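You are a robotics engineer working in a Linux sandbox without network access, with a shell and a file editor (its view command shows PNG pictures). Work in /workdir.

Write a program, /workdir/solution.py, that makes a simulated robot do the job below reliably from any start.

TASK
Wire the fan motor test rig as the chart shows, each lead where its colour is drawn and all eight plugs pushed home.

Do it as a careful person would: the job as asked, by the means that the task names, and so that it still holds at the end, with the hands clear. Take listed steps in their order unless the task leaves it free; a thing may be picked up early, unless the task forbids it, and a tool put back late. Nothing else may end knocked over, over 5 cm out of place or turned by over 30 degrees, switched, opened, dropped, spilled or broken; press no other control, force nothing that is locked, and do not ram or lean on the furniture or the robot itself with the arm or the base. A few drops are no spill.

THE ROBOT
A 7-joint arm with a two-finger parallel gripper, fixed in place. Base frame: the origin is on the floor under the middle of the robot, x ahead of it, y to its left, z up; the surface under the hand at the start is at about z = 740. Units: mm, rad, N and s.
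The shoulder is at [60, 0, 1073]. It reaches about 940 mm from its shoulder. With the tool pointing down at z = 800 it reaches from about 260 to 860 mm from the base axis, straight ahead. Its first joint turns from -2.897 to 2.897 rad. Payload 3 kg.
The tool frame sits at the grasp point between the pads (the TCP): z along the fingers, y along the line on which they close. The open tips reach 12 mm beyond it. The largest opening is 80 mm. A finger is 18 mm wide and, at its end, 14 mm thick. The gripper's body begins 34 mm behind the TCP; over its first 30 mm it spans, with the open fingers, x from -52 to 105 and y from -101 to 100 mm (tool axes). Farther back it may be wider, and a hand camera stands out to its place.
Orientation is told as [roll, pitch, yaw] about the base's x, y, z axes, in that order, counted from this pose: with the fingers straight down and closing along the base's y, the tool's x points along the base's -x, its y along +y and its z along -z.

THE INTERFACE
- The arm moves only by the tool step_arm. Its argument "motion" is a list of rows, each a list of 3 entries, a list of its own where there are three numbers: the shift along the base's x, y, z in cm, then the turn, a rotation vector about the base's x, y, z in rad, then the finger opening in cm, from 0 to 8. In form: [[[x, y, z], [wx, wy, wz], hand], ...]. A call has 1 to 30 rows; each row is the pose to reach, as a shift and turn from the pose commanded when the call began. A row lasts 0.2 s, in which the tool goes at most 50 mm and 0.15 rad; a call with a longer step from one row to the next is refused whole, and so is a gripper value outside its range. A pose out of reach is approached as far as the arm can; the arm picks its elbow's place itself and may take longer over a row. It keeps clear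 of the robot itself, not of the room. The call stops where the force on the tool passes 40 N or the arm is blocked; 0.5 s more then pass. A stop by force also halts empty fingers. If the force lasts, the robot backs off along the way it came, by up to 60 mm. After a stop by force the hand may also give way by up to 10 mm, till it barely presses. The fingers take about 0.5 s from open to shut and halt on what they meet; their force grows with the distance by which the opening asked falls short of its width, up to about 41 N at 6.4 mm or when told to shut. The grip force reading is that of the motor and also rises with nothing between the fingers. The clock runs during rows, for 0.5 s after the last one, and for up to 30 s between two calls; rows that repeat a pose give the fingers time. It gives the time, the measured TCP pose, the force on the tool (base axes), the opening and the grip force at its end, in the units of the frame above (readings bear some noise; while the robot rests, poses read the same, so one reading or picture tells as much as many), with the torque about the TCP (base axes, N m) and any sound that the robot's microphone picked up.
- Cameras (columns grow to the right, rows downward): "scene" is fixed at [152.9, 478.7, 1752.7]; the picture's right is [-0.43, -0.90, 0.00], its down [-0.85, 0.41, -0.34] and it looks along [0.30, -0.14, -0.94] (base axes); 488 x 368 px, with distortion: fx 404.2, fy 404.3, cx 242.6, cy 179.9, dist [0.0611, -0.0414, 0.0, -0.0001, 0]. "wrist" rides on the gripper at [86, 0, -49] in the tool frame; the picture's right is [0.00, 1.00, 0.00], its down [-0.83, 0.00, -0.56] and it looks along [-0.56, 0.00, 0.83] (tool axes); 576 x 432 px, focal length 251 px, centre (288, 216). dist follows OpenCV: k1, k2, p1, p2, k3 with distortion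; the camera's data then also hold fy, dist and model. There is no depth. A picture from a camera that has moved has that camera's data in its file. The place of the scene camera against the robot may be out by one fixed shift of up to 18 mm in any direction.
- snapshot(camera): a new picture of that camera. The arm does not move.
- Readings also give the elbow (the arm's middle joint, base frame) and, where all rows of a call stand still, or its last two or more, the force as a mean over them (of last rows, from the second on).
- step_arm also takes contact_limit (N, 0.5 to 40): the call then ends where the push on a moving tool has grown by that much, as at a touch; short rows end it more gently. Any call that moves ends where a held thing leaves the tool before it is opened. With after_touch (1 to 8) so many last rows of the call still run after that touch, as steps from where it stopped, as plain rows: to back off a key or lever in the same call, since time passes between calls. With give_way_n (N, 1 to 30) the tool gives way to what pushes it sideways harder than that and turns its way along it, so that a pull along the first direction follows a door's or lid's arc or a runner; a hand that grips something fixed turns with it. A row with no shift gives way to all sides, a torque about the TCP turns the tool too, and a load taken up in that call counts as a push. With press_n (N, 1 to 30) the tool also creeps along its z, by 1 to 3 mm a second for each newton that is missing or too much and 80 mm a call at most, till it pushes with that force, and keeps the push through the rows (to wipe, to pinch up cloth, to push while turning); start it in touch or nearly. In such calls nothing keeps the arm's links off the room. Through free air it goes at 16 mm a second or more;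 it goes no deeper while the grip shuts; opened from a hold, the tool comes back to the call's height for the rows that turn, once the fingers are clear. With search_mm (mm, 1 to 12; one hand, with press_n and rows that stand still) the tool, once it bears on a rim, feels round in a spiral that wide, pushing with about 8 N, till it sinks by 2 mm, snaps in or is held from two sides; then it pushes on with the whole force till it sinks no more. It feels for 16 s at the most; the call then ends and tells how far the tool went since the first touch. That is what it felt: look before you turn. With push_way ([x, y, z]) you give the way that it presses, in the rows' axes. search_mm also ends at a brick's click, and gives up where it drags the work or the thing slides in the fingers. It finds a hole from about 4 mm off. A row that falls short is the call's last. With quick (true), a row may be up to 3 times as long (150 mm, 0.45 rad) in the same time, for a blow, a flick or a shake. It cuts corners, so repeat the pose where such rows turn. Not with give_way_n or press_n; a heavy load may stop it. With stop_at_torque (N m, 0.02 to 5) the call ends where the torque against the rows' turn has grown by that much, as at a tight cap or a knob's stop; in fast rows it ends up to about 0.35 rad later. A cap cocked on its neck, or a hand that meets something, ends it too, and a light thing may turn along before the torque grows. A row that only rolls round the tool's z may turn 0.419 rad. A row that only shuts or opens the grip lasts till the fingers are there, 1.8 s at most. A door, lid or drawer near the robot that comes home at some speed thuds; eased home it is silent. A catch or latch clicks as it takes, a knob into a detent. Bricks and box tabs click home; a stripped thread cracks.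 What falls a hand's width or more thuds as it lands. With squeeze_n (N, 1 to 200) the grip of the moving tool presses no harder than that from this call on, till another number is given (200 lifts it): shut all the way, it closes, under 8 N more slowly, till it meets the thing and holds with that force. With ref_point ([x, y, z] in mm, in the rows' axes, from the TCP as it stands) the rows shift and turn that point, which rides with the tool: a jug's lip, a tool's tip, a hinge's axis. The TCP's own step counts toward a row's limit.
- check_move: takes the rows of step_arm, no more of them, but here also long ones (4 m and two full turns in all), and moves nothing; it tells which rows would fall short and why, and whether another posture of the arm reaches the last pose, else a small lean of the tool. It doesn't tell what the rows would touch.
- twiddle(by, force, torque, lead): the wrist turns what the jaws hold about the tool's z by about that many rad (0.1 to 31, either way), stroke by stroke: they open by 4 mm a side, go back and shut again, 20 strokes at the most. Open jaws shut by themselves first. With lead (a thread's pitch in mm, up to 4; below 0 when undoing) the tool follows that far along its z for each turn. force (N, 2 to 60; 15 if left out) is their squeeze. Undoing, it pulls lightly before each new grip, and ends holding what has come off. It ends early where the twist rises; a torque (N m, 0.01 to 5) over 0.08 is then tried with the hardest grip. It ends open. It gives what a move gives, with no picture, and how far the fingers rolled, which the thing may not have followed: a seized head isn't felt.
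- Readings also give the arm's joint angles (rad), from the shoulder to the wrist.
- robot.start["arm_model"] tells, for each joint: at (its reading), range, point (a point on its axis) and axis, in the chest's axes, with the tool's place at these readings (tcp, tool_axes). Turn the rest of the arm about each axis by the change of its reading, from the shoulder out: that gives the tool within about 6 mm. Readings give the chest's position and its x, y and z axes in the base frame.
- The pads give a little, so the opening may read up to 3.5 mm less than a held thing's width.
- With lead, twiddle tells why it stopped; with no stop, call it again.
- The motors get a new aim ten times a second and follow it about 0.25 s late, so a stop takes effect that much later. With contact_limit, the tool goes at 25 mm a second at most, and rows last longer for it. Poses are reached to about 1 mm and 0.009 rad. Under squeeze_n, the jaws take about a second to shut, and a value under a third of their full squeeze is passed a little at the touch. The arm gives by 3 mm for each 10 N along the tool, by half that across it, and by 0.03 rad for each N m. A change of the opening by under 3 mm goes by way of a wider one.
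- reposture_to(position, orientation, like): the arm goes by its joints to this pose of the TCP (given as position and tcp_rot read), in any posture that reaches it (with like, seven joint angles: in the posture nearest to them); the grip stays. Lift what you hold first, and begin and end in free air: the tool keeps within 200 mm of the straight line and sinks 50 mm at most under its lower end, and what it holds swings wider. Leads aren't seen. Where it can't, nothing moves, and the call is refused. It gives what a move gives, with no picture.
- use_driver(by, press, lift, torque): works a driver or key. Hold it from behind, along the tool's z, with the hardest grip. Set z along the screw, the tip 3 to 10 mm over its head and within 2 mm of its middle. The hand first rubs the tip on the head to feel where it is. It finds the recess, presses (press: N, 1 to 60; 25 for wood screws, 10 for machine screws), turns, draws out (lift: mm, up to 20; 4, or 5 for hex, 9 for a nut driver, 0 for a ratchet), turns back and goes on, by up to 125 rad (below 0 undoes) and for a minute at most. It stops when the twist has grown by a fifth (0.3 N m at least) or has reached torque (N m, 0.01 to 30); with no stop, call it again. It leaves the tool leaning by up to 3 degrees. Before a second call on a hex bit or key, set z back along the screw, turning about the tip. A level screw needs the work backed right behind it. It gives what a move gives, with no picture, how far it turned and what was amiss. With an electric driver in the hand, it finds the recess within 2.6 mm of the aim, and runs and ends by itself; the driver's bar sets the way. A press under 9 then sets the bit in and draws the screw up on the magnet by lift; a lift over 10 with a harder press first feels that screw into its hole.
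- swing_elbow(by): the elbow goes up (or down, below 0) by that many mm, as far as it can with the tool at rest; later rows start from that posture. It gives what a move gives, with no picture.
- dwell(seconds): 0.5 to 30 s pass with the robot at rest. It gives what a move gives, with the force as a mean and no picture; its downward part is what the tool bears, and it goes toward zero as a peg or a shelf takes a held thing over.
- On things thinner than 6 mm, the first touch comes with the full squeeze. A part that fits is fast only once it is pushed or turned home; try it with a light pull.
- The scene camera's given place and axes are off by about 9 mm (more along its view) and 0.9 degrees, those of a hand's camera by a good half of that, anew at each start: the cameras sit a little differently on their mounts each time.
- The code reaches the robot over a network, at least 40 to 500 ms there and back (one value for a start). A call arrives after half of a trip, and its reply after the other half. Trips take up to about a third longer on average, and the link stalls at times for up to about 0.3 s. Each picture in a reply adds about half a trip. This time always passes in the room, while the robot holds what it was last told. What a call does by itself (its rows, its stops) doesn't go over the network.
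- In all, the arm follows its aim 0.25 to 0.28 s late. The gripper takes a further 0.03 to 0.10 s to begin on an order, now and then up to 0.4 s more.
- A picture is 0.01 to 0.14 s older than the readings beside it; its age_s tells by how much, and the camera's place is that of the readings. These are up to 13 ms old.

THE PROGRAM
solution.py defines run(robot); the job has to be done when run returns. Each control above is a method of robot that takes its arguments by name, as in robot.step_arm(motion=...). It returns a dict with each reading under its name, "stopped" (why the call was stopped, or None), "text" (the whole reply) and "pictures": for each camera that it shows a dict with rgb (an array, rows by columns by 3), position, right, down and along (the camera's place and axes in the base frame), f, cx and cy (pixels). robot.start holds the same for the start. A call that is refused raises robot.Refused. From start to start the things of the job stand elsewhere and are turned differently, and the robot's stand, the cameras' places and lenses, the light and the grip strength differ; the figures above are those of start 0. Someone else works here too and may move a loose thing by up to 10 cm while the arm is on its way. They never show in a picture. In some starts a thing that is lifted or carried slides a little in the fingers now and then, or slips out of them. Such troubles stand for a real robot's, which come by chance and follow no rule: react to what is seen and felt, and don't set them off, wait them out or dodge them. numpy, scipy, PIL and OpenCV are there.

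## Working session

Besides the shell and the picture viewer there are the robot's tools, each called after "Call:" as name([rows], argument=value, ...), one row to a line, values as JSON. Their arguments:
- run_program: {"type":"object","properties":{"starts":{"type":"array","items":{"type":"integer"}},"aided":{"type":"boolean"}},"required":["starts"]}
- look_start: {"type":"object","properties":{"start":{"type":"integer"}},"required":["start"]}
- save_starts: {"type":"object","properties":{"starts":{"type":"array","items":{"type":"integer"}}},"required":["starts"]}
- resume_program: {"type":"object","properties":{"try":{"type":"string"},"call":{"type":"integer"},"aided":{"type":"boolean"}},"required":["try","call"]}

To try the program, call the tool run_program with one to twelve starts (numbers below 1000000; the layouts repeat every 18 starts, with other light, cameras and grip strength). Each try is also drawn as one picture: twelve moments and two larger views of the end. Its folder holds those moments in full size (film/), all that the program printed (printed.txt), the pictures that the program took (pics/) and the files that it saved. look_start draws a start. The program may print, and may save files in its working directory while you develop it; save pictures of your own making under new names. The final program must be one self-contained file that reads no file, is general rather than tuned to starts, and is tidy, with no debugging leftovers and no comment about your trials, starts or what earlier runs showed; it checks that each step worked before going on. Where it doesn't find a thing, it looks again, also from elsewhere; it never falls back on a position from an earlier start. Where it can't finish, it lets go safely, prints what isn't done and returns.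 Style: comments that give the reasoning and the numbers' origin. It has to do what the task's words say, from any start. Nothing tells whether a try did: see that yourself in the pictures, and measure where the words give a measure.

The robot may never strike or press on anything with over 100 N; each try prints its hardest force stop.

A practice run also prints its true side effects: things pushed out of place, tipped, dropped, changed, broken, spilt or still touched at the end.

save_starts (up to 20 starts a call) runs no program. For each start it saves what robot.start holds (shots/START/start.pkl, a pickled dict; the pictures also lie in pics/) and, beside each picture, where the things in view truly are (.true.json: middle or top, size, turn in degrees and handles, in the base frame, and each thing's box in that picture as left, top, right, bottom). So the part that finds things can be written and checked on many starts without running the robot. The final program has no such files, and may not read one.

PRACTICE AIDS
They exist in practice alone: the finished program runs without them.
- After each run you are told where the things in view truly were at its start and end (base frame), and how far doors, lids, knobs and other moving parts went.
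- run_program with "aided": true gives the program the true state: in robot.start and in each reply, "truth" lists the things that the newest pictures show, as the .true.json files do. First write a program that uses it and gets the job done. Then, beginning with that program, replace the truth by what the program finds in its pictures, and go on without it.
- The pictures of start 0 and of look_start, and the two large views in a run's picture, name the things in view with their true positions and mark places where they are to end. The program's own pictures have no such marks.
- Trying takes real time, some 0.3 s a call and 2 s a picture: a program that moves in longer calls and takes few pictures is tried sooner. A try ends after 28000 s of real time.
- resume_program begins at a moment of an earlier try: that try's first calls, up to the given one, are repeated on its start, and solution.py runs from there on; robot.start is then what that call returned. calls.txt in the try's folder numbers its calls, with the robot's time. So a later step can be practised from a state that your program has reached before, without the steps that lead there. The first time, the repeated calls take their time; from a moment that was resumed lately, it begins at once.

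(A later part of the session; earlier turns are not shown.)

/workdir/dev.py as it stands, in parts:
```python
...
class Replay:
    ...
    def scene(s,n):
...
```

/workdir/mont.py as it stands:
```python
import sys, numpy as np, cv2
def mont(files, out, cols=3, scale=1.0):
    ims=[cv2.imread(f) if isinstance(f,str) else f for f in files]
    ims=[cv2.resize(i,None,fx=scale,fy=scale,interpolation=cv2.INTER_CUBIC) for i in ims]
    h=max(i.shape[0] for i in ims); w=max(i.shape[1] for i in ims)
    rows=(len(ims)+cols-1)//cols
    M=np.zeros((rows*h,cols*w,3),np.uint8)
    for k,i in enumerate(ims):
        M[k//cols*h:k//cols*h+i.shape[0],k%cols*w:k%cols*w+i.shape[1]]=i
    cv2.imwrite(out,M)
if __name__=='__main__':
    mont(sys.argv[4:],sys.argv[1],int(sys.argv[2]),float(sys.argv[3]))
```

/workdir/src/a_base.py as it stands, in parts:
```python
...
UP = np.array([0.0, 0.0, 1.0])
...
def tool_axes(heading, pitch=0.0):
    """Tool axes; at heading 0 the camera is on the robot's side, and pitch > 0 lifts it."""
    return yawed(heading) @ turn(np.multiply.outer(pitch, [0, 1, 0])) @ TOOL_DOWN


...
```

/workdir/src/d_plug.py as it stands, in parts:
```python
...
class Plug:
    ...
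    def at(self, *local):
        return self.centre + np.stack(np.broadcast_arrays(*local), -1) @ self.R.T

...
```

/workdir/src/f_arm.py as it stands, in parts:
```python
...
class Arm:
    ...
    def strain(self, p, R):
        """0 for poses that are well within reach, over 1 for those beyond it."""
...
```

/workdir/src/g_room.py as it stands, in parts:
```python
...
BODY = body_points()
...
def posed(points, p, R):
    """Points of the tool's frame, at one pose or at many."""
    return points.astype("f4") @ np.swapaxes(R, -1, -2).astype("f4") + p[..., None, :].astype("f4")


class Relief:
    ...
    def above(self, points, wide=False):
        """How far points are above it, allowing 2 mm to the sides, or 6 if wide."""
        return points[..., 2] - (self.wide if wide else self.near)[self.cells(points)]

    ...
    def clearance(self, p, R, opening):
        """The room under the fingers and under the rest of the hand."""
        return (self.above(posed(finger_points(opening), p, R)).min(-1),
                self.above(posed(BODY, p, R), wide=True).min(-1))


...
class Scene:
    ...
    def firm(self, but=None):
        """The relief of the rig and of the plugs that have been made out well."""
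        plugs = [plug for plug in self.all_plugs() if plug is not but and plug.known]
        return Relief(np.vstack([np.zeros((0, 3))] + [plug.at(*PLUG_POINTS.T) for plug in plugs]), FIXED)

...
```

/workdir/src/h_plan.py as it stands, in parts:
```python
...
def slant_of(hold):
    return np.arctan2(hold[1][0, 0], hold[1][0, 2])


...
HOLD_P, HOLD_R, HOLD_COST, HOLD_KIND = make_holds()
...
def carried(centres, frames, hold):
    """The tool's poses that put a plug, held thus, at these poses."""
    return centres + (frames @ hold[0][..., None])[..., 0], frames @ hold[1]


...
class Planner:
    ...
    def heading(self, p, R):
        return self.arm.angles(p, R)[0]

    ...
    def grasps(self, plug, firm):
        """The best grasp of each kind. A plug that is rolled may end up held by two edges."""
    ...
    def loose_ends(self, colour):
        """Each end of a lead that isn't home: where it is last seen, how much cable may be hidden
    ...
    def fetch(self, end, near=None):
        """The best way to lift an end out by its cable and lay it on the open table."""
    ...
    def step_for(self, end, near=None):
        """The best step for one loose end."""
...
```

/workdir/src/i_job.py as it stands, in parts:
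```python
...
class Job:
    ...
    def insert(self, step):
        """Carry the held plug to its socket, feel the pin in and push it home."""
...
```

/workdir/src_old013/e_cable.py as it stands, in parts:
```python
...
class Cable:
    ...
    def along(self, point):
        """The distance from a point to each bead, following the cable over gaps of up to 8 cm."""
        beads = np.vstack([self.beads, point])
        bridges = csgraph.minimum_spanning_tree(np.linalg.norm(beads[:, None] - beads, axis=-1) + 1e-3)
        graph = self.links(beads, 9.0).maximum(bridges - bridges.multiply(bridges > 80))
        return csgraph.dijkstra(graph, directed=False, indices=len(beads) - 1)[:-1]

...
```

View /workdir/runs/027_start91/plan3979.png

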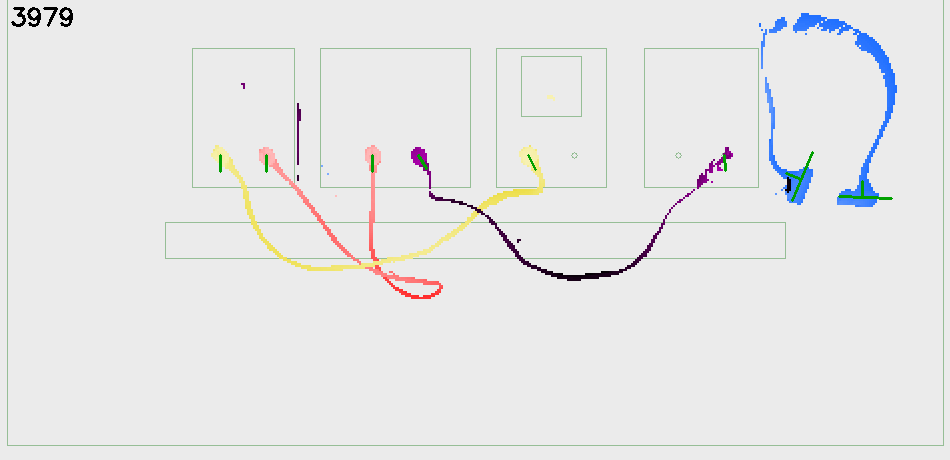

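```bash
cd /workdir && cat > t50.py <<'E'
from dev import *
R=Replay('027_91'); P=R.scene(3979); print(P.arm.shoulder)
for e in P.loose_ends('blue'):
    print(e.at,e.plug.centre,e.plug.axis,e.plug.quality,e.plug.sure,e.length,len(P.grasps(e.plug,P.scene.firm(but=e.plug))),P.fetch(e))
    c=e.cable; ok=np.isfinite(e.along); o=np.argsort(e.along)[:ok.sum():4]
    for k in o:
        Rs=tool_axes(np.arctan2(c.ways[k,1],c.ways[k,0])+np.radians([-25,0,25,155,180,205]*2),np.radians([0]*6+[25]*6)); p=np.tile(c.beads[k]*[1,1,0]+[0,0,13.],(12,1))
        f,b=P.firm.clearance(p,Rs,16.)
        print(int(e.along[k]),c.beads[k].round(),c.girth[k].round(1),'b',b.round().astype(int),'s',np.maximum(P.arm.strain(p,Rs),P.arm.strain(p+60*UP,Rs)).round(1))
E
python t50.py; python - <<'E'
import sys; sys.path.insert(0,'/workdir')
from dev import *
R=Replay('027_104'); mont([R.files[n] for n in (300,306,317,321,324,326,328,335)] if all(n in R.files for n in (300,306,317,321,324,326,328,335)) else print(sorted(k for k in R.files if 295<k<340)),'/workdir/v/a.png',4,0.8)
E
```

```text
[-646.1   -16.4   332.23]
[ -35.25 -387.43    7.  ] [ -42.04 -381.19    7.  ] [-0.03 -1.    0.  ] 0.7398200744144979 1.3086311795354275 441.0393078230109 0 namespace(cost=np.float64(inf), kind='fetch', colour='blue', end=namespace(colour='blue', cable=<dev.Cable object at 0x7fab9e25cad0>, plug=<dev.Plug object at 0x7fab9e25c6e0>, at=array([ -35.25, -387.43,    7.  ]), other=array([ -21.89, -319.96,    7.  ]), hidden=0, length=np.float64(441.0393078230109), along=array([   inf,    inf,    inf,    inf,    inf,    inf,    inf,    inf,    inf,    inf,    inf,    inf,    inf,    inf,    inf,    inf,  11.33,  11.33,    inf,    inf,    inf,    inf,    inf,  11.33,
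        11.33,    inf,    inf,    inf,    inf,  11.33,  11.33,    inf, 432.47, 432.47,  19.77,  11.33, 432.47, 432.47, 425.26,  19.77, 425.26, 425.26,  19.77, 417.13, 417.13,  30.57,  30.57, 417.13,
        30.57, 410.18, 410.18,  40.87, 410.18, 401.23,  40.87,  40.87, 401.23, 401.23,  50.5 , 391.23, 401.23,  50.5 ,  50.5 , 391.23, 391.23, 391.23,  61.22, 391.23, 391.23, 384.34,  61.22,  61.22,
          inf, 384.34,    inf, 384.34,  61.22,    inf, 375.45, 384.34,  70.27,  70.27, 375.45, 375.45,  70.27, 375.45, 375.45, 364.83,  80.77,    inf, 364.83, 364.83, 364.83,  80.77,  80.77, 364.83,
       364.83, 356.96,  80.77, 356.96, 356.96, 356.96, 356.96,  92.79, 356.96, 356.96, 356.96, 348.32,  92.79, 348.32, 348.32, 348.32,  92.79, 340.35, 340.35, 340.35, 104.77, 340.35, 104.77, 330.39,
       104.77, 330.39, 115.19, 330.39, 115.19, 125.58, 125.58, 125.58, 125.58, 311.55, 311.55, 137.3 , 137.3 , 302.64, 302.64, 137.3 , 302.64, 137.3 , 148.4 , 294.49, 294.49, 148.4 , 148.4 , 148.4 ,
       294.49, 148.4 , 148.4 , 159.98, 159.98, 284.76, 159.98, 159.98, 159.98, 159.98, 284.76, 171.11, 275.06, 171.11, 171.11, 171.11, 275.06, 275.06, 185.66, 185.66, 196.84, 264.15, 264.15, 185.66,
       196.84, 196.84, 196.84, 196.84, 196.84, 196.84, 206.35, 206.35,    inf,    inf,    inf,    inf, 251.58, 264.15, 206.35,    inf, 219.08, 219.08, 227.02, 227.02, 227.02,    inf, 251.58, 251.58,
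       219.08, 227.02, 227.02])), at=array([  -4.02, -392.23,    5.81]), p=array([  -4.02, -392.23,  970.1 ]), R=array([[ 0.69, -0.72,  0.  ],
       [-0.72, -0.69,  0.  ],
       [ 0.  ,  0.  , -1.  ]]), hang=np.float64(30.566861312814282), tether=530.0, spot=array([-131.98, -131.04,    0.  ]), rest=array([-131.98, -131.04,    0.  ]))
11 [ -28. -388.    6.] 4.1 b [-953 -953 -953 -953 -953 -953 -961 -970 -970 -970 -970 -970] s [0.4 1.2 1.6 0.  0.  0.  0.5 1.7 0.8 1.5 1.3 0.8]
11 [ -28. -388.    6.] 3.7 b [  13 -941 -953 -945 -945 -953 -968 -969 -970 -875 -875 -943] s [0.  0.  0.  0.  0.  0.  0.3 1.  1.4 0.  0.  0. ]
19 [ -11. -390.    6.] 3.3 b [-953 -953 -953 -953 -953 -953 -952 -970 -970 -970 -970 -970] s [0.  0.8 1.6 0.  0.  0.  0.  1.3 1.2 1.9 1.8 1.5]
30 [  -3. -393.    6.] 2.8 b [-953 -953 -953 -953 -953 -953 -947 -970 -970 -970 -970 -970] s [0.  0.6 1.4 0.  0.  0.  0.  0.9 1.5 2.  2.1 1.8]
50 [  13. -400.    5.] 2.5 b [-953 -953 -953 -953 -953 -953 -947 -970 -970 -970 -970 -970] s [0.2 0.5 1.3 0.2 0.2 0.2 0.  0.6 1.7 2.4 2.5 2.3]
61 [  27. -406.    5.] 2.5 b [-953 -953 -953 -953 -953 -953 -956 -970 -970 -970 -970 -970] s [0.6 0.6 1.3 0.6 0.6 0.6 0.  0.7 1.6 2.8 2.9 2.6]
70 [  35. -410.    5.] 2.6 b [-953 -953 -953 -953 -953 -953 -956 -970 -970 -970 -970 -970] s [0.8 0.8 1.4 0.8 0.8 0.8 0.  0.8 1.6 3.  3.1 2.9]
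80 [  41. -412.    5.] 2.7 b [-953 -953 -953 -953 -953 -953 -961 -970 -970 -970 -970 -970] s [1.  1.  1.5 1.  1.  1.  0.  0.9 1.5 3.2 3.3 2.9]
92 [  52. -415.    5.] 3.0 b [-953 -953 -953 -953 -953 -953 -970 -970 -970 -970 -970 -970] s [1.3 1.3 1.7 1.3 1.3 1.3 0.2 1.5 1.1 3.6 3.4 3. ]
115 [  75. -414.    5.] 3.4 b [-953 -953 -953 -953 -953 -953 -970 -970 -970 -970 -970 -970] s [1.7 1.7 1.7 1.7 1.7 1.7 1.2 1.3 1.3 4.  3.6 2.9]
125 [  82. -412.    6.] 3.4 b [-953 -953 -953 -953 -953 -953 -970 -970 -970 -970 -970 -961] s [1.9 1.9 1.9 1.9 1.9 1.9 1.5 1.1 1.6 4.  3.6 2.8]
137 [  95. -407.    5.] 3.6 b [-953 -953 -953 -953 -953 -953 -970 -970 -970 -970 -970 -956] s [2.1 2.1 2.1 2.1 2.1 2.1 1.6 1.2 2.  4.2 3.7 2.9]
148 [ 105. -401.    4.] 3.4 b [-953 -953 -953 -953 -953 -953 -970 -970 -970 -970 -956 -906] s [2.2 2.2 2.2 2.2 2.2 2.2 1.3 1.9 2.7 4.  3.3 2.5]
159 [ 112. -388.    6.] 3.6 b [-953 -953 -941 -953 -953 -945 -970 -970 -969 -970 -943 -875] s [2.3 2.3 2.3 2.3 2.3 2.3 1.3 2.1 2.9 3.9 3.2 2.3]
159 [ 113. -393.    4.] 3.8 b [-953 -953 -941 -953 -953 -945 -970 -970 -969 -970 -943 -898] s [2.3 2.3 2.3 2.3 2.3 2.3 1.5 2.3 3.2 3.8 3.1 2.2]
171 [ 121. -383.    3.] 3.2 b [-953 -953 -947 -953 -953 -945 -970 -970 -970 -970 -947 -260] s [2.4 2.4 2.4 2.4 2.4 2.4 1.5 1.9 2.8 4.3 3.6 2.8]
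185 [ 128. -372.    3.] 3.0 b [-953 -941 -941 -953 -151 -283 -238 -298 -300 -970 -968 -928] s [2.4 2.4 2.4 2.4 2.4 2.4 3.5 2.7 1.8 2.1 2.9 3.7]
196 [ 130. -364.    4.] 4.0 b [-917 -935 -935 -941 -253 -283 -280 -300 -282 -969 -928 -950] s [2.4 2.4 2.4 2.4 2.4 2.4 3.1 2.2 1.5 2.4 3.3 4. ]
206 [ 131. -356.    6.] 3.5 b [-238 -283 -283 -928 -928 -283 -928 -885 -968 -300 -295 -263] s [2.3 2.3 2.3 2.3 2.3 2.3 3.  3.8 4.4 2.4 1.6 1. ]
219 [ 135. -340.    5.] 3.9 b [-283 -283 -283 -283 -283 -283 -300 -300 -277 -849 -849 -928] s [2.3 2.3 2.3 2.3 2.3 2.3 2.6 1.8 1.1 2.7 3.5 4.2]
227 [ 132. -330.    8.] 3.7 b [-283 -283 -271 -283 -283 -248 -804 -803 -928 -300 -268 -203] s [2.1 2.1 2.1 2.1 2.1 2.1 3.5 4.1 4.4 1.5 0.8 0.5]
251 [ 133. -308.   10.] 3.2 b [-283 -283 -277 -283 -283 -263 -750 -750 -300 -300 -273 -218] s [2.  2.  2.  2.  2.  2.  3.2 3.8 4.2 1.5 0.8 0.4]
264 [ 128. -301.   14.] 2.4 b [-283 -278 -265 -283 -278 -246 -277 -243 -163 -750 -300 -298] s [1.8 1.8 1.8 1.8 1.8 1.8 0.9 0.4 0.2 3.3 3.9 4.1]
284 [ 108. -287.   22.] 2.3 b [-217 -242 -237 -221 -136 -161 -138 -108 -111 -278 -205 -243] s [1.2 1.2 1.6 1.2 1.2 1.2 0.  1.1 1.4 3.5 3.4 3.1]
294 [ 103. -286.   24.] 1.7 b [-212 -227 -217 -196 -106 -166 -113  -93  -96 -258 -190 -238] s [1.1 1.1 1.7 1.1 1.1 1.1 0.  1.3 1.2 3.4 3.3 2.9]
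311 [  90. -286.   31.] 0.9 b [-182 -192 -182 -161  -66 -136  -73  -63  -63 -223 -164 -223] s [0.8 1.  1.8 0.8 0.8 0.8 0.1 1.5 1.1 3.1 3.  2.5]
330 [  68. -292.   31.] 3.6 b [-142 -137 -118  -41  -56 -146  -54  -56  -51 -114 -128 -198] s [0.8 1.6 1.2 0.3 0.3 0.3 1.2 1.3 0.5 2.6 2.2 1.6]
340 [  59. -293.   32.] 3.9 b [-117 -117  -92  -51  -11  -91  -55  -56  -51 -118  -93 -163] s [0.5 1.3 1.4 0.1 0.1 0.1 0.7 1.6 0.7 2.4 2.2 1.6]
348 [  52. -295.   30.] 4.1 b [ -26  -39  -76 -102 -102  -67  -93  -80 -148  -55  -56  -47] s [0.  0.  0.  0.6 1.4 1.4 2.3 2.  1.4 0.8 1.5 0.7]
356 [  48. -296.   23.] 3.6 b [ -87  -92  -57  -16  -39  -66  -56  -56  -47  -83  -70 -138] s [0.6 1.4 1.4 0.  0.  0.  0.9 1.5 0.6 2.2 1.9 1.3]
356 [  40. -296.   27.] 3.8 b [ -67  -72  -42   -6  -39  -41  -56  -56  -42  -73  -55 -115] s [0.5 1.3 1.4 0.  0.  0.  0.7 1.6 0.7 2.  1.8 1.2]
364 [  38. -297.   22.] 4.0 b [-57 -62 -52 -26 -39 -39 -56 -56 -47 -88 -55 -83] s [0.3 1.1 1.7 0.  0.  0.  0.3 1.7 0.9 2.  1.8 1.3]
375 [  33. -297.   20.] 3.6 b [-42 -52 -42 -16 -39 -39 -56 -56 -47 -78 -40 -68] s [0.3 1.1 1.7 0.  0.  0.  0.2 1.7 1.  1.9 1.7 1.3]
384 [  24. -296.   16.] 3.7 b [-39 -39 -39 -39 -39 -39 -56 -51 -42 -65 -29 -38] s [0.2 0.9 1.7 0.  0.  0.  0.  1.5 1.1 1.6 1.6 1.1]
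391 [  12. -295.    8.] 3.6 b [-39 -39 -39 -39 -39 -39 -56 -47 -38 -35 -33 -42] s [0.2 1.  1.7 0.  0.  0.  0.  1.6 1.  1.3 1.3 0.8]
391 [  16. -296.    9.] 4.1 b [-39 -39 -39 -39 -39 -39 -56 -51 -42 -48 -33 -42] s [0.1 0.9 1.7 0.  0.  0.  0.  1.5 1.1 1.4 1.4 1. ]
401 [   1. -295.    9.] 3.5 b [-39 -39 -39 -39 -39 -39 -51 -38 -29 -33 -42 -51] s [0.5 1.3 1.5 0.  0.  0.  0.7 1.6 0.7 1.1 0.9 0.3]
410 [  -1. -296.    6.] 3.4 b [-39 -39 -39 -39 -39 -39 -47 -33 -29 -38 -47 -56] s [0.7 1.5 1.3 0.  0.  0.  1.1 1.3 0.5 1.  0.7 0.1]
425 [ -14. -304.    6.] 3.2 b [ -39   -5  -25  -39  -33  -33   -4   -1 -750  -56  -56  -56] s [1.6 0.8 0.  0.  0.  0.  0.7 0.  0.  0.1 0.  0. ]
432 [ -20. -312.    7.] 3.8 b [-39 -39 -33 -39 -39  -5 -42 -56 -56 -38  -8   1] s [0.  0.  0.  0.8 1.6 1.2 0.8 0.4 0.  1.3 1.2 0.4]
[ -21.89 -319.96    7.  ] [ -30.12 -324.13    7.  ] [ 0.92 -0.38  0.  ] 0.7391419361080249 1.336560234770266 441.0393078230109 0 namespace(cost=np.float64(inf), kind='fetch', colour='blue', end=namespace(colour='blue', cable=<dev.Cable object at 0x7fab9e25cad0>, plug=<dev.Plug object at 0x7fab9e1fc690>, at=array([ -21.89, -319.96,    7.  ]), other=array([ -35.25, -387.43,    7.  ]), hidden=0, length=np.float64(441.0393078230109), along=array([   inf,    inf,    inf,    inf,    inf,    inf,    inf,    inf,    inf,    inf,    inf,    inf,    inf,    inf,    inf,    inf, 429.71, 429.71,    inf,    inf,    inf,    inf,    inf, 429.71,
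       429.71,    inf,    inf,    inf,    inf, 429.71, 429.71,    inf,   8.57,   8.57, 421.27, 429.71,   8.57,   8.57,  15.78, 421.27,  15.78,  15.78, 421.27,  23.91,  23.91, 410.47, 410.47,  23.91,
       410.47,  30.86,  30.86, 400.17,  30.86,  39.81, 400.17, 400.17,  39.81,  39.81, 390.53,  49.8 ,  39.81, 390.53, 390.53,  49.8 ,  49.8 ,  49.8 , 379.82,  49.8 ,  49.8 ,  56.7 , 379.82, 379.82,
          inf,  56.7 ,    inf,  56.7 , 379.82,    inf,  65.59,  56.7 , 370.77, 370.77,  65.59,  65.59, 370.77,  65.59,  65.59,  76.21, 360.27,    inf,  76.21,  76.21,  76.21, 360.27, 360.27,  76.21,
        76.21,  84.07, 360.27,  84.07,  84.07,  84.07,  84.07, 348.25,  84.07,  84.07,  84.07,  92.72, 348.25,  92.72,  92.72,  92.72, 348.25, 100.69, 100.69, 100.69, 336.27, 100.69, 336.27, 110.65,
       336.27, 110.65, 325.85, 110.65, 325.85, 315.45, 315.45, 315.45, 315.45, 129.49, 129.49, 303.74, 303.74, 138.4 , 138.4 , 303.74, 138.4 , 303.74, 292.64, 146.55, 146.55, 292.64, 292.64, 292.64,
       146.55, 292.64, 292.64, 281.06, 281.06, 156.28, 281.06, 281.06, 281.06, 281.06, 156.28, 269.93, 165.98, 269.93, 269.93, 269.93, 165.98, 165.98, 255.38, 255.38, 244.2 , 176.89, 176.89, 255.38,
       244.2 , 244.2 , 244.2 , 244.2 , 244.2 , 244.2 , 234.69, 234.69,    inf,    inf,    inf,    inf, 189.46, 176.89, 234.69,    inf, 221.95, 221.95, 214.02, 214.02, 214.02,    inf, 189.46, 189.46,
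       221.95, 214.02, 214.02])), at=array([ -11.69, -300.72,    6.59]), p=array([ -11.69, -300.72,   64.9 ]), R=array([[ 0.96,  0.28,  0.  ],
       [ 0.28, -0.96,  0.  ],
       [ 0.  ,  0.  , -1.  ]]), hang=np.float64(23.907235571601973), tether=530.0, spot=array([-151.58, -136.59,    0.  ]), rest=array([-151.58, -136.59,    0.  ]))
8 [ -19. -313.    6.] 3.6 b [ -33  -27  -27   -5  -25  -25  -56  -55  -55    1 -750 -804] s [0.  0.  0.  1.3 0.5 0.  0.  0.  0.  0.4 0.  0. ]
15 [ -16. -306.    6.] 3.3 b [ -39  -25  -25  -39  -33  -27   -4 -746 -750  -56  -56  -56] s [1.4 0.6 0.  0.  0.  0.  0.6 0.  0.  0.  0.  0. ]
23 [ -10. -300.    6.] 3.3 b [-39 -39 -39 -39 -39 -39 -33  -8  -1 -47 -56 -56] s [1.4 1.4 0.6 0.  0.  0.  1.4 0.6 0.  0.6 0.  0. ]
30 [   0. -296.    7.] 3.7 b [-39 -39 -39 -39 -39 -39 -47 -38 -29 -33 -42 -51] s [0.6 1.4 1.4 0.  0.  0.  0.9 1.4 0.6 1.1 0.8 0.2]
39 [   4. -295.    8.] 3.7 b [-39 -39 -39 -39 -39 -39 -51 -42 -33 -33 -38 -51] s [0.4 1.2 1.6 0.  0.  0.  0.5 1.7 0.8 1.2 1.  0.5]
49 [  16. -296.    9.] 4.1 b [-39 -39 -39 -39 -39 -39 -56 -51 -42 -48 -33 -42] s [0.1 0.9 1.7 0.  0.  0.  0.  1.5 1.1 1.4 1.4 1. ]
56 [  21. -296.   14.] 4.2 b [-39 -39 -39 -39 -39 -39 -56 -51 -42 -53 -29 -38] s [0.2 1.  1.8 0.  0.  0.  0.  1.6 1.  1.5 1.5 1. ]
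65 [  29. -297.   16.] 4.0 b [-33 -42 -39 -16 -39 -39 -56 -56 -47 -78 -30 -38] s [0.2 0.9 1.7 0.  0.  0.  0.  1.5 1.1 1.7 1.7 1.2]
76 [  36. -297.   20.] 3.9 b [-47 -57 -47 -16 -39 -39 -56 -56 -47 -78 -45 -78] s [0.3 1.1 1.7 0.  0.  0.  0.3 1.8 0.9 1.9 1.7 1.3]
76 [  38. -297.   22.] 4.0 b [-57 -62 -52 -26 -39 -39 -56 -56 -47 -88 -55 -83] s [0.3 1.1 1.7 0.  0.  0.  0.3 1.7 0.9 2.  1.8 1.3]
84 [  45. -296.   28.] 3.7 b [ -82  -82  -52  -16  -39  -56  -56  -56  -47  -78  -65 -128] s [0.6 1.4 1.4 0.  0.  0.  0.8 1.5 0.7 2.1 1.8 1.3]
84 [  50. -296.   24.] 3.7 b [ -92  -97  -67  -26  -39  -71  -55  -56  -47  -93  -79 -140] s [0.6 1.4 1.4 0.  0.  0.  0.8 1.6 0.7 2.2 2.  1.4]
92 [  53. -295.   25.] 3.5 b [-102 -102  -72  -31  -39  -81  -55  -56  -47  -98  -80 -150] s [0.6 1.4 1.4 0.  0.  0.  0.8 1.5 0.7 2.3 2.  1.4]
100 [  59. -294.   27.] 3.8 b [-117 -112  -73  -21  -39 -121  -55  -56  -47  -93  -98 -173] s [0.8 1.6 1.2 0.1 0.1 0.1 1.1 1.3 0.5 2.4 2.  1.4]
110 [  70. -291.   31.] 3.3 b [-147 -142 -103  -51  -51 -146  -54  -56  -51 -123 -123 -198] s [0.7 1.5 1.3 0.3 0.3 0.3 1.  1.4 0.6 2.6 2.3 1.7]
138 [  96. -286.   27.] 1.0 b [-197 -207 -197 -171  -76 -151  -88  -73  -78 -233 -179 -233] s [0.9 1.  1.8 0.9 0.9 0.9 0.1 1.4 1.1 3.2 3.1 2.7]
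146 [ 105. -286.   23.] 1.9 b [-212 -232 -227 -206 -121 -161 -123  -98 -101 -265 -195 -233] s [1.1 1.1 1.6 1.1 1.1 1.1 0.  1.2 1.3 3.4 3.3 3. ]
165 [ 123. -292.   18.] 2.1 b [-278 -283 -248 -278 -283 -271 -295 -258 -203 -750 -300 -299] s [1.6 1.6 1.6 1.6 1.6 1.6 1.2 0.5 0.  2.7 3.4 3.8]
176 [ 128. -301.   14.] 2.4 b [-283 -278 -265 -283 -278 -246 -277 -243 -163 -750 -300 -298] s [1.8 1.8 1.8 1.8 1.8 1.8 0.9 0.4 0.2 3.3 3.9 4.1]
214 [ 135. -332.    6.] 4.5 b [-283 -283 -278 -283 -283 -278 -300 -277 -233 -849 -804 -928] s [2.2 2.2 2.2 2.2 2.2 2.2 1.8 1.1 0.6 3.3 4.  4.4]
214 [ 137. -336.    4.] 3.5 b [-277 -283 -283 -233 -283 -283 -300 -300 -291 -928 -849 -848] s [2.3 2.3 2.3 2.3 2.3 2.3 3.  2.2 1.4 2.3 3.2 3.9]
234 [ 131. -356.    6.] 3.5 b [-238 -283 -283 -928 -928 -283 -928 -885 -968 -300 -295 -263] s [2.3 2.3 2.3 2.3 2.3 2.3 3.  3.8 4.4 2.4 1.6 1. ]
244 [ 129. -364.    5.] 3.8 b [-138 -283 -941 -935 -935 -928 -950 -928 -969 -299 -295 -263] s [2.4 2.4 2.4 2.4 2.4 2.4 3.  3.8 4.4 2.5 1.7 1. ]
244 [ 129. -366.    4.] 3.6 b [-941 -203 -283 -928 -935 -935 -969 -928 -950 -280 -300 -282] s [2.4 2.4 2.4 2.4 2.4 2.4 2.4 3.3 4.  3.1 2.3 1.5]
255 [ 128. -371.    3.] 3.1 b [-928 -941 -941 -947 -126 -283 -258 -299 -286 -970 -968 -950] s [2.4 2.4 2.4 2.4 2.4 2.4 3.3 2.5 1.7 2.3 3.2 3.9]
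269 [ 121. -383.    3.] 3.2 b [-953 -953 -947 -953 -953 -945 -970 -970 -970 -970 -947 -260] s [2.4 2.4 2.4 2.4 2.4 2.4 1.5 1.9 2.8 4.3 3.6 2.8]
281 [ 112. -388.    6.] 3.6 b [-953 -953 -941 -953 -953 -945 -970 -970 -969 -970 -943 -875] s [2.3 2.3 2.3 2.3 2.3 2.3 1.3 2.1 2.9 3.9 3.2 2.3]
292 [ 109. -398.    4.] 3.1 b [-953 -953 -953 -953 -953 -953 -970 -970 -970 -970 -956 -906] s [2.3 2.3 2.3 2.3 2.3 2.3 1.3 2.  2.8 4.1 3.4 2.5]
292 [ 102. -403.    4.] 3.5 b [-953 -953 -953 -953 -953 -953 -970 -970 -970 -970 -965 -943] s [2.2 2.2 2.2 2.2 2.2 2.2 1.5 1.7 2.6 4.1 3.4 2.6]
303 [  99. -405.    4.] 3.4 b [-953 -953 -953 -953 -953 -953 -970 -970 -970 -970 -965 -943] s [2.2 2.2 2.2 2.2 2.2 2.2 1.5 1.7 2.5 4.  3.4 2.5]
315 [  82. -412.    6.] 3.4 b [-953 -953 -953 -953 -953 -953 -970 -970 -970 -970 -970 -961] s [1.9 1.9 1.9 1.9 1.9 1.9 1.5 1.1 1.6 4.  3.6 2.8]
336 [  64. -416.    5.] 3.1 b [-953 -953 -953 -953 -953 -953 -970 -970 -970 -970 -970 -970] s [1.5 1.5 1.6 1.5 1.5 1.5 0.5 1.7 1.  3.8 3.6 3.1]
348 [  52. -415.    5.] 3.0 b [-953 -953 -953 -953 -953 -953 -970 -970 -970 -970 -970 -970] s [1.3 1.3 1.7 1.3 1.3 1.3 0.2 1.5 1.1 3.6 3.4 3. ]
360 [  39. -411.    5.] 2.8 b [-953 -953 -953 -953 -953 -953 -961 -970 -970 -970 -970 -970] s [0.9 0.9 1.5 0.9 0.9 0.9 0.  0.9 1.5 3.2 3.2 2.9]
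379 [  27. -406.    5.] 2.5 b [-953 -953 -953 -953 -953 -953 -956 -970 -970 -970 -970 -970] s [0.6 0.6 1.3 0.6 0.6 0.6 0.  0.7 1.6 2.8 2.9 2.6]
390 [   9. -398.    5.] 2.5 b [-953 -953 -953 -953 -953 -953 -947 -970 -970 -970 -970 -970] s [0.1 0.5 1.3 0.1 0.1 0.1 0.  0.6 1.7 2.3 2.4 2.2]
400 [   4. -396.    5.] 2.6 b [-953 -953 -953 -953 -953 -953 -947 -970 -970 -970 -970 -970] s [0.  0.5 1.3 0.  0.  0.  0.  0.7 1.6 2.2 2.3 2. ]
410 [  -5. -392.    6.] 2.9 b [-953 -953 -953 -953 -953 -953 -947 -970 -970 -970 -970 -970] s [0.  0.6 1.4 0.  0.  0.  0.  0.9 1.5 2.  2.  1.8]
429 [ -20. -388.    6.] 3.5 b [-953 -953 -953 -953 -953 -953 -970 -970 -970 -970 -970 -970] s [0.5 1.3 1.5 0.  0.  0.  0.7 1.6 0.7 1.7 1.4 0.9]
429 [ -28. -388.    6.] 4.1 b [-953 -953 -953 -953 -953 -953 -961 -970 -970 -970 -970 -970] s [0.4 1.2 1.6 0.  0.  0.  0.5 1.7 0.8 1.5 1.3 0.8]
```

View /workdir/v/a.png

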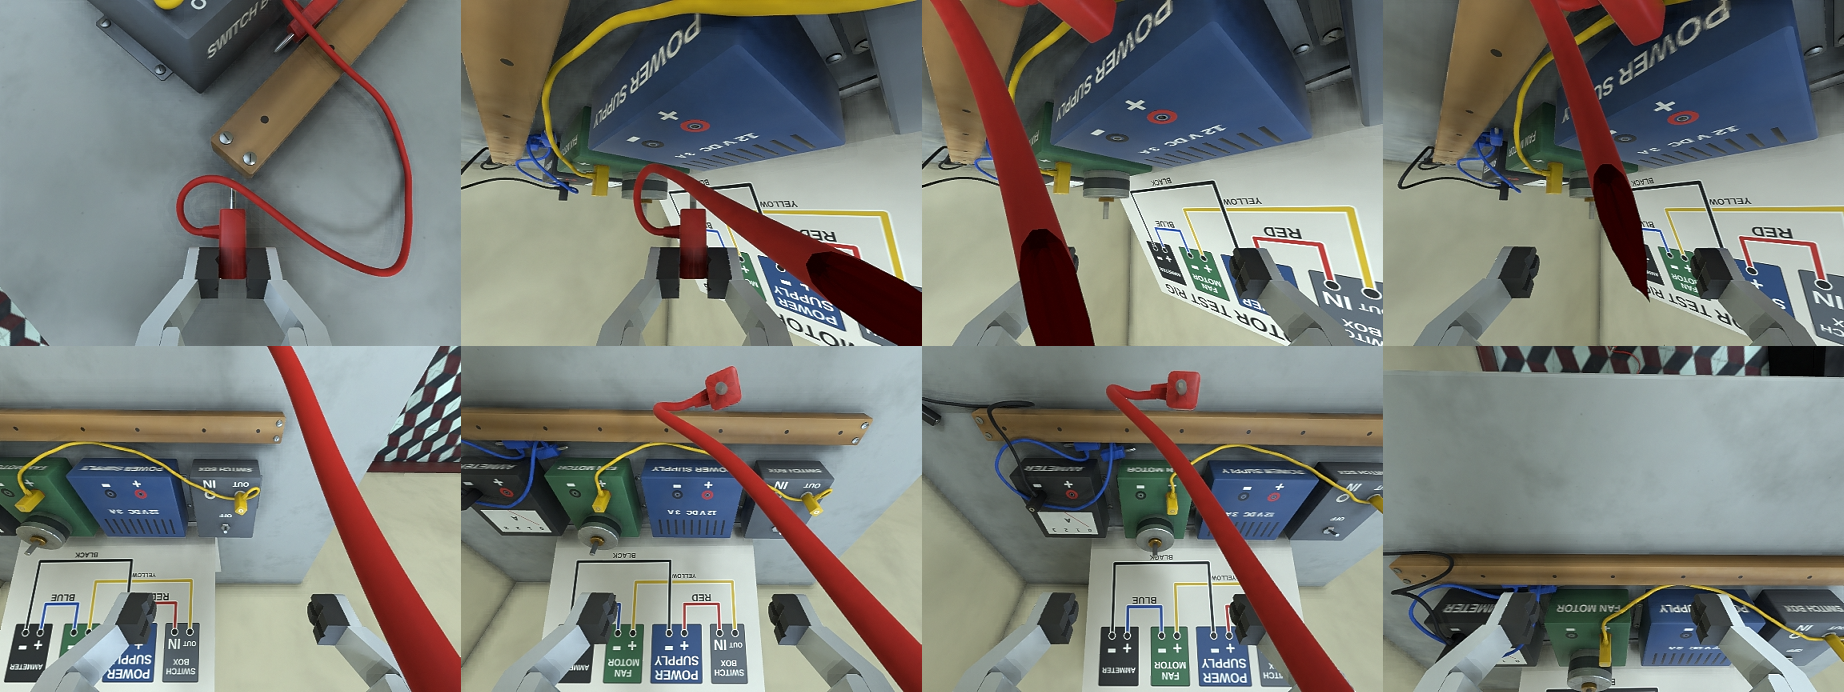

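```bash
cd /workdir && cat > t50.py <<'E'
from dev import *
R=Replay('027_91')
for n in (45,220,349,3979):
    P=R.scene(n)
    for e in P.loose_ends('blue'):
        s=P.step_for(e); g=P.grasps(e.plug,P.scene.firm(but=e.plug)) if e.plug else []
        print(n,e.at.round(),len(g),[(round(float(x.cost),1),int(np.degrees(slant_of(x.hold)))) for x in g],s and (s.kind,round(s.cost,1)))
for e in P.loose_ends('blue'):
    plug=e.plug; firm=P.scene.firm(but=plug)
    p,Rr=carried(plug.centre,plug.R[None],(HOLD_P,HOLD_R))
    fit=(Rr[:,2,2]<-0.6)&(np.abs(Rr[:,2,1])<0.35); p,Rr=p[fit],Rr[fit]; idx=np.flatnonzero(fit)
    f,b=firm.clearance(p,Rr,28.); s=np.maximum(P.arm.strain(p,Rr),P.arm.strain(p+60*UP,Rr))
    for kind in np.unique(HOLD_KIND[idx]):
        m=np.flatnonzero(HOLD_KIND[idx]==kind); k=m[np.argmax(np.minimum(f[m]-.8,b[m]-4))]
        pts=posed(BODY,p[k],Rr[k]); w=np.argmin(firm.above(pts,wide=True))
        print(kind,int(np.degrees(slant_of((HOLD_P[idx[k]],HOLD_R[idx[k]])))),p[k].round(),'h',int(np.degrees(P.heading(p[k],Rr[k]))),'f%.1f b%.1f s%.1f'%(f[k],b[k],s[k]),BODY[w].round(),pts[w].round())
    print()
E
python t50.py; grep -n "STEP\|stop\|->\|HOME\|ARC\|set_down\|take\|CAUGHT\|laid" runs/027_start95/log.txt | awk -F'[][ ]' '$2>=820' | sed 's/^[0-9]*://' | sed 's/ q \[.*//' | cut -c1-150 | grep -v "take True w 2" | head -120
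```

```text
45 [ -35. -388.    7.] 0 [] None
45 [ -22. -320.    7.] 0 [] None
220 [ -35. -388.    7.] 0 [] None
220 [ -22. -320.    7.] 0 [] None
349 [ -22. -320.    7.] 0 [] None
349 [ -35. -388.    7.] 0 [] None
3979 [ -35. -387.    7.] 0 [] None
3979 [ -22. -320.    7.] 0 [] None
10 -45 [ -42. -367.   17.] h -91 f2.4 b-80.3 s1.1 [105.  17. -59.] [ -21. -252.  -15.]
11 -59 [ -42. -367.   17.] h -91 f2.3 b-52.8 s0.5 [100.  17. -52.] [ -21. -255.   12.]
12 -68 [ -42. -367.   17.] h -91 f2.7 b-37.0 s0.2 [100.  17. -52.] [ -21. -256.   28.]
13 -76 [ -42. -369.   17.] h -91 f3.4 b-16.0 s0.0 [105.  17. -59.] [ -21. -254.   49.]
14 -100 [ -42. -367.   17.] h -91 f3.8 b-766.7 s0.0 [ -60.    0. -230.] [ -45. -466.  233.]
37 45 [ -42. -367.   17.] h 88 f2.4 b-27.8 s0.0 [ -52.  -30. -110.] [  -8. -254.   58.]
38 55 [ -42. -371.   17.] h 88 f2.2 b2.5 s0.0 [-53.  30. -46.] [ -70. -300.   24.]
39 90 [ -42. -367.   17.] h 88 f5.2 b-930.8 s0.0 [100. -17. -52.] [ -28. -468.   69.]
40 135 [ -42. -369.   17.] h 88 f2.4 b-1016.7 s1.4 [100. -17. -52.] [ -28. -477.  -17.]

10 -45 [ -43. -319.   17.] h -22 f2.4 b-22.1 s1.1 [-32.  81. -34.] [ -13. -244.   64.]
11 -59 [ -43. -319.   17.] h -22 f2.3 b-28.7 s0.1 [-21.  71. -34.] [ -15. -254.   57.]
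12 -68 [ -43. -319.   17.] h -22 f-5.5 b-33.3 s0.0 [-11.  81. -34.] [ -15. -243.   53.]
13 -76 [ -43. -319.   17.] h -22 f-5.5 b-33.2 s0.0 [-11.  71. -34.] [ -14. -254.   53.]
14 -100 [ -39. -320.   17.] h -22 f-5.7 b-37.2 s0.0 [-11.  71. -34.] [   3. -261.   49.]
37 45 [ -43. -319.   17.] h -202 f2.4 b-22.1 s1.1 [ 32. -81. -34.] [ -13. -244.   64.]
38 55 [ -43. -319.   17.] h -202 f2.2 b-28.7 s1.5 [ 21. -81. -34.] [ -14. -243.   57.]
39 90 [ -43. -319.   17.] h 157 f-6.8 b-34.8 s0.5 [  0. -81. -34.] [ -12. -244.   51.]
40 135 [ -38. -321.   17.] h 157 f2.4 b-37.2 s2.4 [-11. -91. -34.] [  12. -243.   49.]

[854 1809s] STEP fetch blue c5.5 at[-27 -94  56] h35 t0 hang100(hid0) end[ -11 -159   13] pz64.9 spot[-183.4 -120.8] 
[862 1823s]    stop: CONTACT  F [2.4, -1.0, -0.9] w 2.7
[863 1826s]   ARC
[864 1826s]    stop: CONTACT  F [0.4, -0.2, -2.2] w 2.7
[865 1832s]   set_down [ -11.1 -159.2   94.7] w 2.7
[871 1842s]   -> False
[911 1913s] STEP fetch blue c4.8 at[  -7 -127   68] h33 t0 hang105(hid0) end[  -9 -159   12] pz69.9 spot[-170.5 -145.1] 
[919 1928s]    stop: CONTACT  F [0.9, 0.0, -1.7] w 2.3
[920 1932s]   ARC
[921 1932s]    stop: CONTACT  F [-0.5, 0.0, -2.4] w 2.3
[922 1937s]   set_down [  -9.5 -159.    93.2] w 2.3
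[928 1947s]   -> False
[956 1998s] STEP fetch blue c4.9 at[  24 -183   66] h41 t0 hang68(hid0) end[  -9 -158   12] pz68.3 spot[-139.8 -192.7] 
[964 2013s]    stop: CONTACT  F [-0.3, -0.1, -1.7] w 2.3
[965 2016s]   ARC
[967 2021s]    stop: CONTACT pop F [0.1, 0.0, 0.8] w 2.3
[968 2034s]   set_down [-139.8 -192.7   49.4] w 2.3
[969 2034s]    stop: CONTACT  F [-0.5, 0.2, 1.5] w 2.3
[970 2035s]    stop: CONTACT  F [-0.1, 0.4, 1.0] w 2.3
[971 2036s]    stop: CONTACT  F [-0.4, 0.3, 1.6] w 2.3
[976 2047s]   -> False
[1005 2097s]   HOME 6 False -9.7 F0 light -26.7 true []
[1044 2170s] STEP fetch blue c5.6 at[-103 -187   32] h87 t0 hang69(hid0) end[-130 -213    9] pz34.9 spot[-148.3 -166.4] 
[1051 2186s]   take True w 3.0 off [-0.4 -0.3  1.2]
[1053 2200s]   set_down [-148.3 -166.4   30. ] w 3.0
[1059 2210s]   -> True
[1087 2260s] STEP connect blue c3.4 at[-182 -190   10] h150 t21 a-76 q0.70 s2.0 sock6 err[-0.2  1.8  0.9] dt1
[1095 2279s]   take True w 13.1 off [ 2.  -1.3  2.2]
[1107 2307s]    stop: CONTACT  F [-0.5, -0.7, 1.0] w 12.7
[1115 2329s]   CAUGHT -1.0 79
[1119 2341s]   CAUGHT -1.0 84
[1123 2353s]   CAUGHT -1.0 83
[1135 2376s]   take True w 13.7 off [0.1 1.4 0.2]
[1148 2399s]   HOME 6 True -0.7 F13 light -0.4 true [60.0]
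[1148 2399s]   -> True
[1176 2448s] STEP fetch blue c4.0 at[ -87 -157   48] h-69 t0 hang111(hid0) end[  -2 -156   13] pz50.4 spot[-223.8 -162.2] 
[1184 2461s]    stop: CONTACT  F [4.0, 2.4, -2.3] w 2.6
[1185 2464s]   ARC
[1186 2464s]    stop: CONTACT  F [0.7, -1.4, -2.5] w 2.6
[1187 2471s]   set_down [  -2.4 -156.5  106.8] w 2.6
[1192 2478s]    stop: CONTACT  F [0.4, -0.2, 0.3] w 79.3
[1193 2480s]   CAUGHT -1.0 762
[1197 2488s]   -> False
[1225 2538s] STEP fetch blue c4.8 at[ -66 -176   92] h-72 t0 hang133(hid15) end[   5 -148   10] pz94.3 spot[-196.  -170.3] 
[1232 2550s]   take True w 3.1 off [ 0.3 -0.4  0.3]
[1233 2550s]    stop: CONTACT  F [3.3, 2.3, -2.8] w 3.1
[1234 2553s]   ARC
[1235 2553s]    stop: CONTACT  F [-0.8, -0.4, -2.9] w 3.0
[1237 2558s]    stop: CONTACT  F [2.3, -0.2, -6.6] w 3.2
[1238 2562s]   set_down [ -13.7 -152.9  120.5] w 3.0
[1239 2562s]    stop: CONTACT  F [0.9, -0.7, -0.1] w 3.0
[1245 2574s]   -> False
[1273 2624s] STEP connect black c1.9 at[-147  -44    7] h-12 t13 a-76 q0.57 s2.1 sock3 err[-0.4  1.5 -0. ] dt0
[1280 2638s]   take True w 13.1 off [-0.4 -0.2  0.3]
[1292 2665s]    stop: CONTACT  F [-0.3, -0.4, 0.5] w 13.1
[1308 2702s]   take True w 13.2 off [0.1 1.3 2.2]
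[1321 2724s]   HOME 3 True -0.2 F15 light -0.2 true [60.0]
[1321 2724s]   -> True
[1361 2792s] STEP fetch blue c5.6 at[ -45 -154   77] h93 t0 hang105(hid0) end[  -5 -157   10] pz78.7 spot[-199.9  -22.7] 
[1369 2809s]   take True w 3.1 off [ 0.1  0.8 -1.4]
[1370 2809s]    stop: CONTACT  F [1.3, -0.1, -2.0] w 2.8
[1371 2812s]   ARC
[1372 2812s]    stop: CONTACT  F [1.0, -0.2, -2.2] w 2.8
[1373 2817s]   set_down [  -5.  -156.6   91.8] w 2.8
[1379 2826s]   -> False
[1419 2896s] STEP fetch blue c6.0 at[ -64 -173   66] h35 t0 hang90(hid0) end[  -1 -157   13] pz67.9 spot[-222.1  -34.6] 
[1426 2909s]   take True w 3.0 off [ 0.7 -0.5  0.1]
[1427 2909s]    stop: CONTACT  F [-0.1, 1.1, -3.3] w 3.1
[1428 2912s]   ARC
[1429 2912s]    stop: stopped in row 9: the force on the tool passed its limit at 54 N (the   F [-0.4, -0.2, -0.5] w 3.0
[1430 2917s]   set_down [ -33.7 -165.2   98.3] w 3.0
[1436 2927s]   -> False
[1482 3006s] STEP fetch blue c6.4 at[ -36 -163   65] h32 t0 hang73(hid0) end[ -10 -159   14] pz66.8 spot[-198.5  -31.5] 
[1490 3020s]    stop: CONTACT  F [1.5, 0.1, -3.7] w 2.8
[1491 3023s]   ARC
[1492 3023s]    stop: CONTACT  F [1.2, 0.3, -2.7] w 2.8
[1493 3026s]   set_down [ -35.7 -162.6   66.8] w 2.9
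[1499 3035s]   -> False
[1527 3084s] STEP fetch blue c10.9 at[ -43 -209   55] h-7 t0 hang186(hid15) end[ -46 -172   36] pz64.9 spot[-170. -120.] 
[1534 3098s]   take True w 3.9 off [ 1.4 -0.3 -0.1]
[1535 3098s]    stop: CONTACT  F [1.1, 1.5, -3.6] w 3.6
[1536 3101s]   ARC
[1537 3101s]    stop: CONTACT  F [5.3, 1.8, -3.1] w 3.6
[1538 3104s]   set_down [ -44.2 -195.6   79.8] w 3.6
[1544 3114s]   -> False
[1572 3162s] STEP fetch blue c8.2 at[ -32 -152   64] h-3 t0 hang73(hid0) end[  -8 -158   12] pz66.5 spot[-196.7  -21.5] 
[1580 3176s]    stop: CONTACT  F [1.1, -0.1, -3.3] w 2.8
[1581 3179s]   ARC
[1582 3179s]    stop: CONTACT  F [0.9, 0.0, -5.3] w 2.8
[1583 3182s]   set_down [ -31.6 -152.3   66.5] w 2.8
[1589 3191s]   -> False
[1617 3238s] STEP fetch blue c8.6 at[ -72 -201   76] h119 t0 hang130(hid0) end[  -9 -157   12] pz78.1 spot[-196.6  -39.8] 
[1626 3256s]    stop: CONTACT  F [0.8, 1.7, -3.8] w 2.3
[1628 3261s]    stop: CONTACT  F [2.0, 2.0, -4.3] w 2.3
[1629 3264s]   set_down [ -65.7 -184.9  115.5] w 2.3
[1635 3275s]   -> False
[1663 3322s] STEP fetch blue c10.2 at[ -75 -182   67] h66 t0 hang120(hid0) end[  -9 -159   12] pz68.8 spot[-204.8  -35.1] 
[1671 3335s]    stop: CONTACT  F [3.0, 2.6, -5.2] w 2.1
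[1672 3338s]   ARC
[1673 3338s]    stop: CONTACT  F [1.3, -1.4, -6.1] w 2.1
[1674 3344s]   set_down [ -17.4 -161.7  108.1] w 2.0
[1680 3355s]   -> False
[1708 3405s] STEP fetch blue c10.0 at[ -37 -161   79] h62 t24 hang105(hid0) end[  -9 -158   12] pz80.7 spot[-191.1  -27. ] 
[1716 3422s]    stop: CONTACT  F [2.2, 0.7, -6.0] w 2.4
[1717 3425s]   ARC
[1718 3425s]    stop: CONTACT  F [0.3, -1.0, -5.4] w 2.4
[1719 3430s]   set_down [  -9.  -157.9   88.8] w 2.4
[1725 3438s]   -> False
[1753 3487s] STEP fetch blue c10.5 at[ -45 -203   82] h-60 t0 hang146(hid0) end[ -10 -158   12] pz83.7 spot[-179.2  -32.2] 
[1761 3500s]    stop: CONTACT  F [0.1, 1.7, -5.1] w 2.8
[1763 3504s]    stop: CONTACT  F [2.9, 2.0, -4.9] w 3.0
[1764 3509s]   set_down [ -59.1 -174.4  114. ] w 3.0
[1770 3519s]   -> False
[1798 3567s] STEP fetch blue c10.0 at[ -98 -236   49] h141 t0 hang193(hid0) end[  -9 -158   11] pz51.4 spot[-170.  -20.] 
[1807 3585s]    stop: CONTACT  F [0.3, -0.3, -2.8] w 2.7
[1809 3593s]    stop:  pop F [0.2, -1.0, 0.8] w 2.7
[1809 3609s]   set_down [-170.  -143.4   30. ] w 2.7
[1814 3619s]   -> True
[1843 3666s]   HOME 6 False -11.0 F0 light -27.5 true []
[1882 3738s] STEP fetch blue c10.0 at[-148 -115   40] h136 t0 hang75(hid0) end[-122 -170    7] pz42.0 spot[-200.1 -155.1] 
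```

```bash
cd /workdir; python t31.py 027_95:45:-8,-150,10:40:30 027_95:860:-8,-150,10:40:25 027_95:2314:-8,-150,10:40:25; grep -n "STEP.*blue" runs/026_start77/log.txt | head -2 | cut -c1-150;  grep -n "STEP.*blue" runs/027_start95/log.txt | head -2 | cut -c1-150; awk -F'[][ ]' '$2>=405 && $2<=445' runs/026_start77/log.txt | cut -c1-130
```

```text
71:[435 1030s] STEP fetch blue c3.5 at[ -83 -208   39] h-12 t0 hang60(hid0) end[ -57 -239   19] pz41.2 spot[-199.7 -192. ] 
76:[477 1135s] STEP connect blue c1.6 at[-181 -228    8] h33 t23 a-68 q0.71 s1.2 sock6 err[-1.4 -0.2 -0. ] dt1
27:[172 367s] STEP fetch blue c3.5 at[ -82 -209   40] h-16 t0 hang54(hid0) end[ -53 -230   17] pz42.4 spot[-198.  -192.4] 
32:[226 480s] STEP connect blue c1.5 at[-182 -222    7] h32 t21 a-68 q0.73 s1.3 sock6 err[-1.6  1.7 -1.5] dt0
[429 1004s] rough fetch blue c3.8 at[ -84 -208   39] h-11 t0 hang90(hid15) end[ -58 -244    7] pz41.4 spot[-190.3 -191.1]
[435 1030s] STEP fetch blue c3.5 at[ -83 -208   39] h-12 t0 hang60(hid0) end[ -57 -239   19] pz41.2 spot[-199.7 -192. ] 
[442 1046s]   take True w 2.7 off [-1.5  0.4 -0. ]
[444 1064s]   set_down [-199.7 -192.    30. ] w 2.7
```

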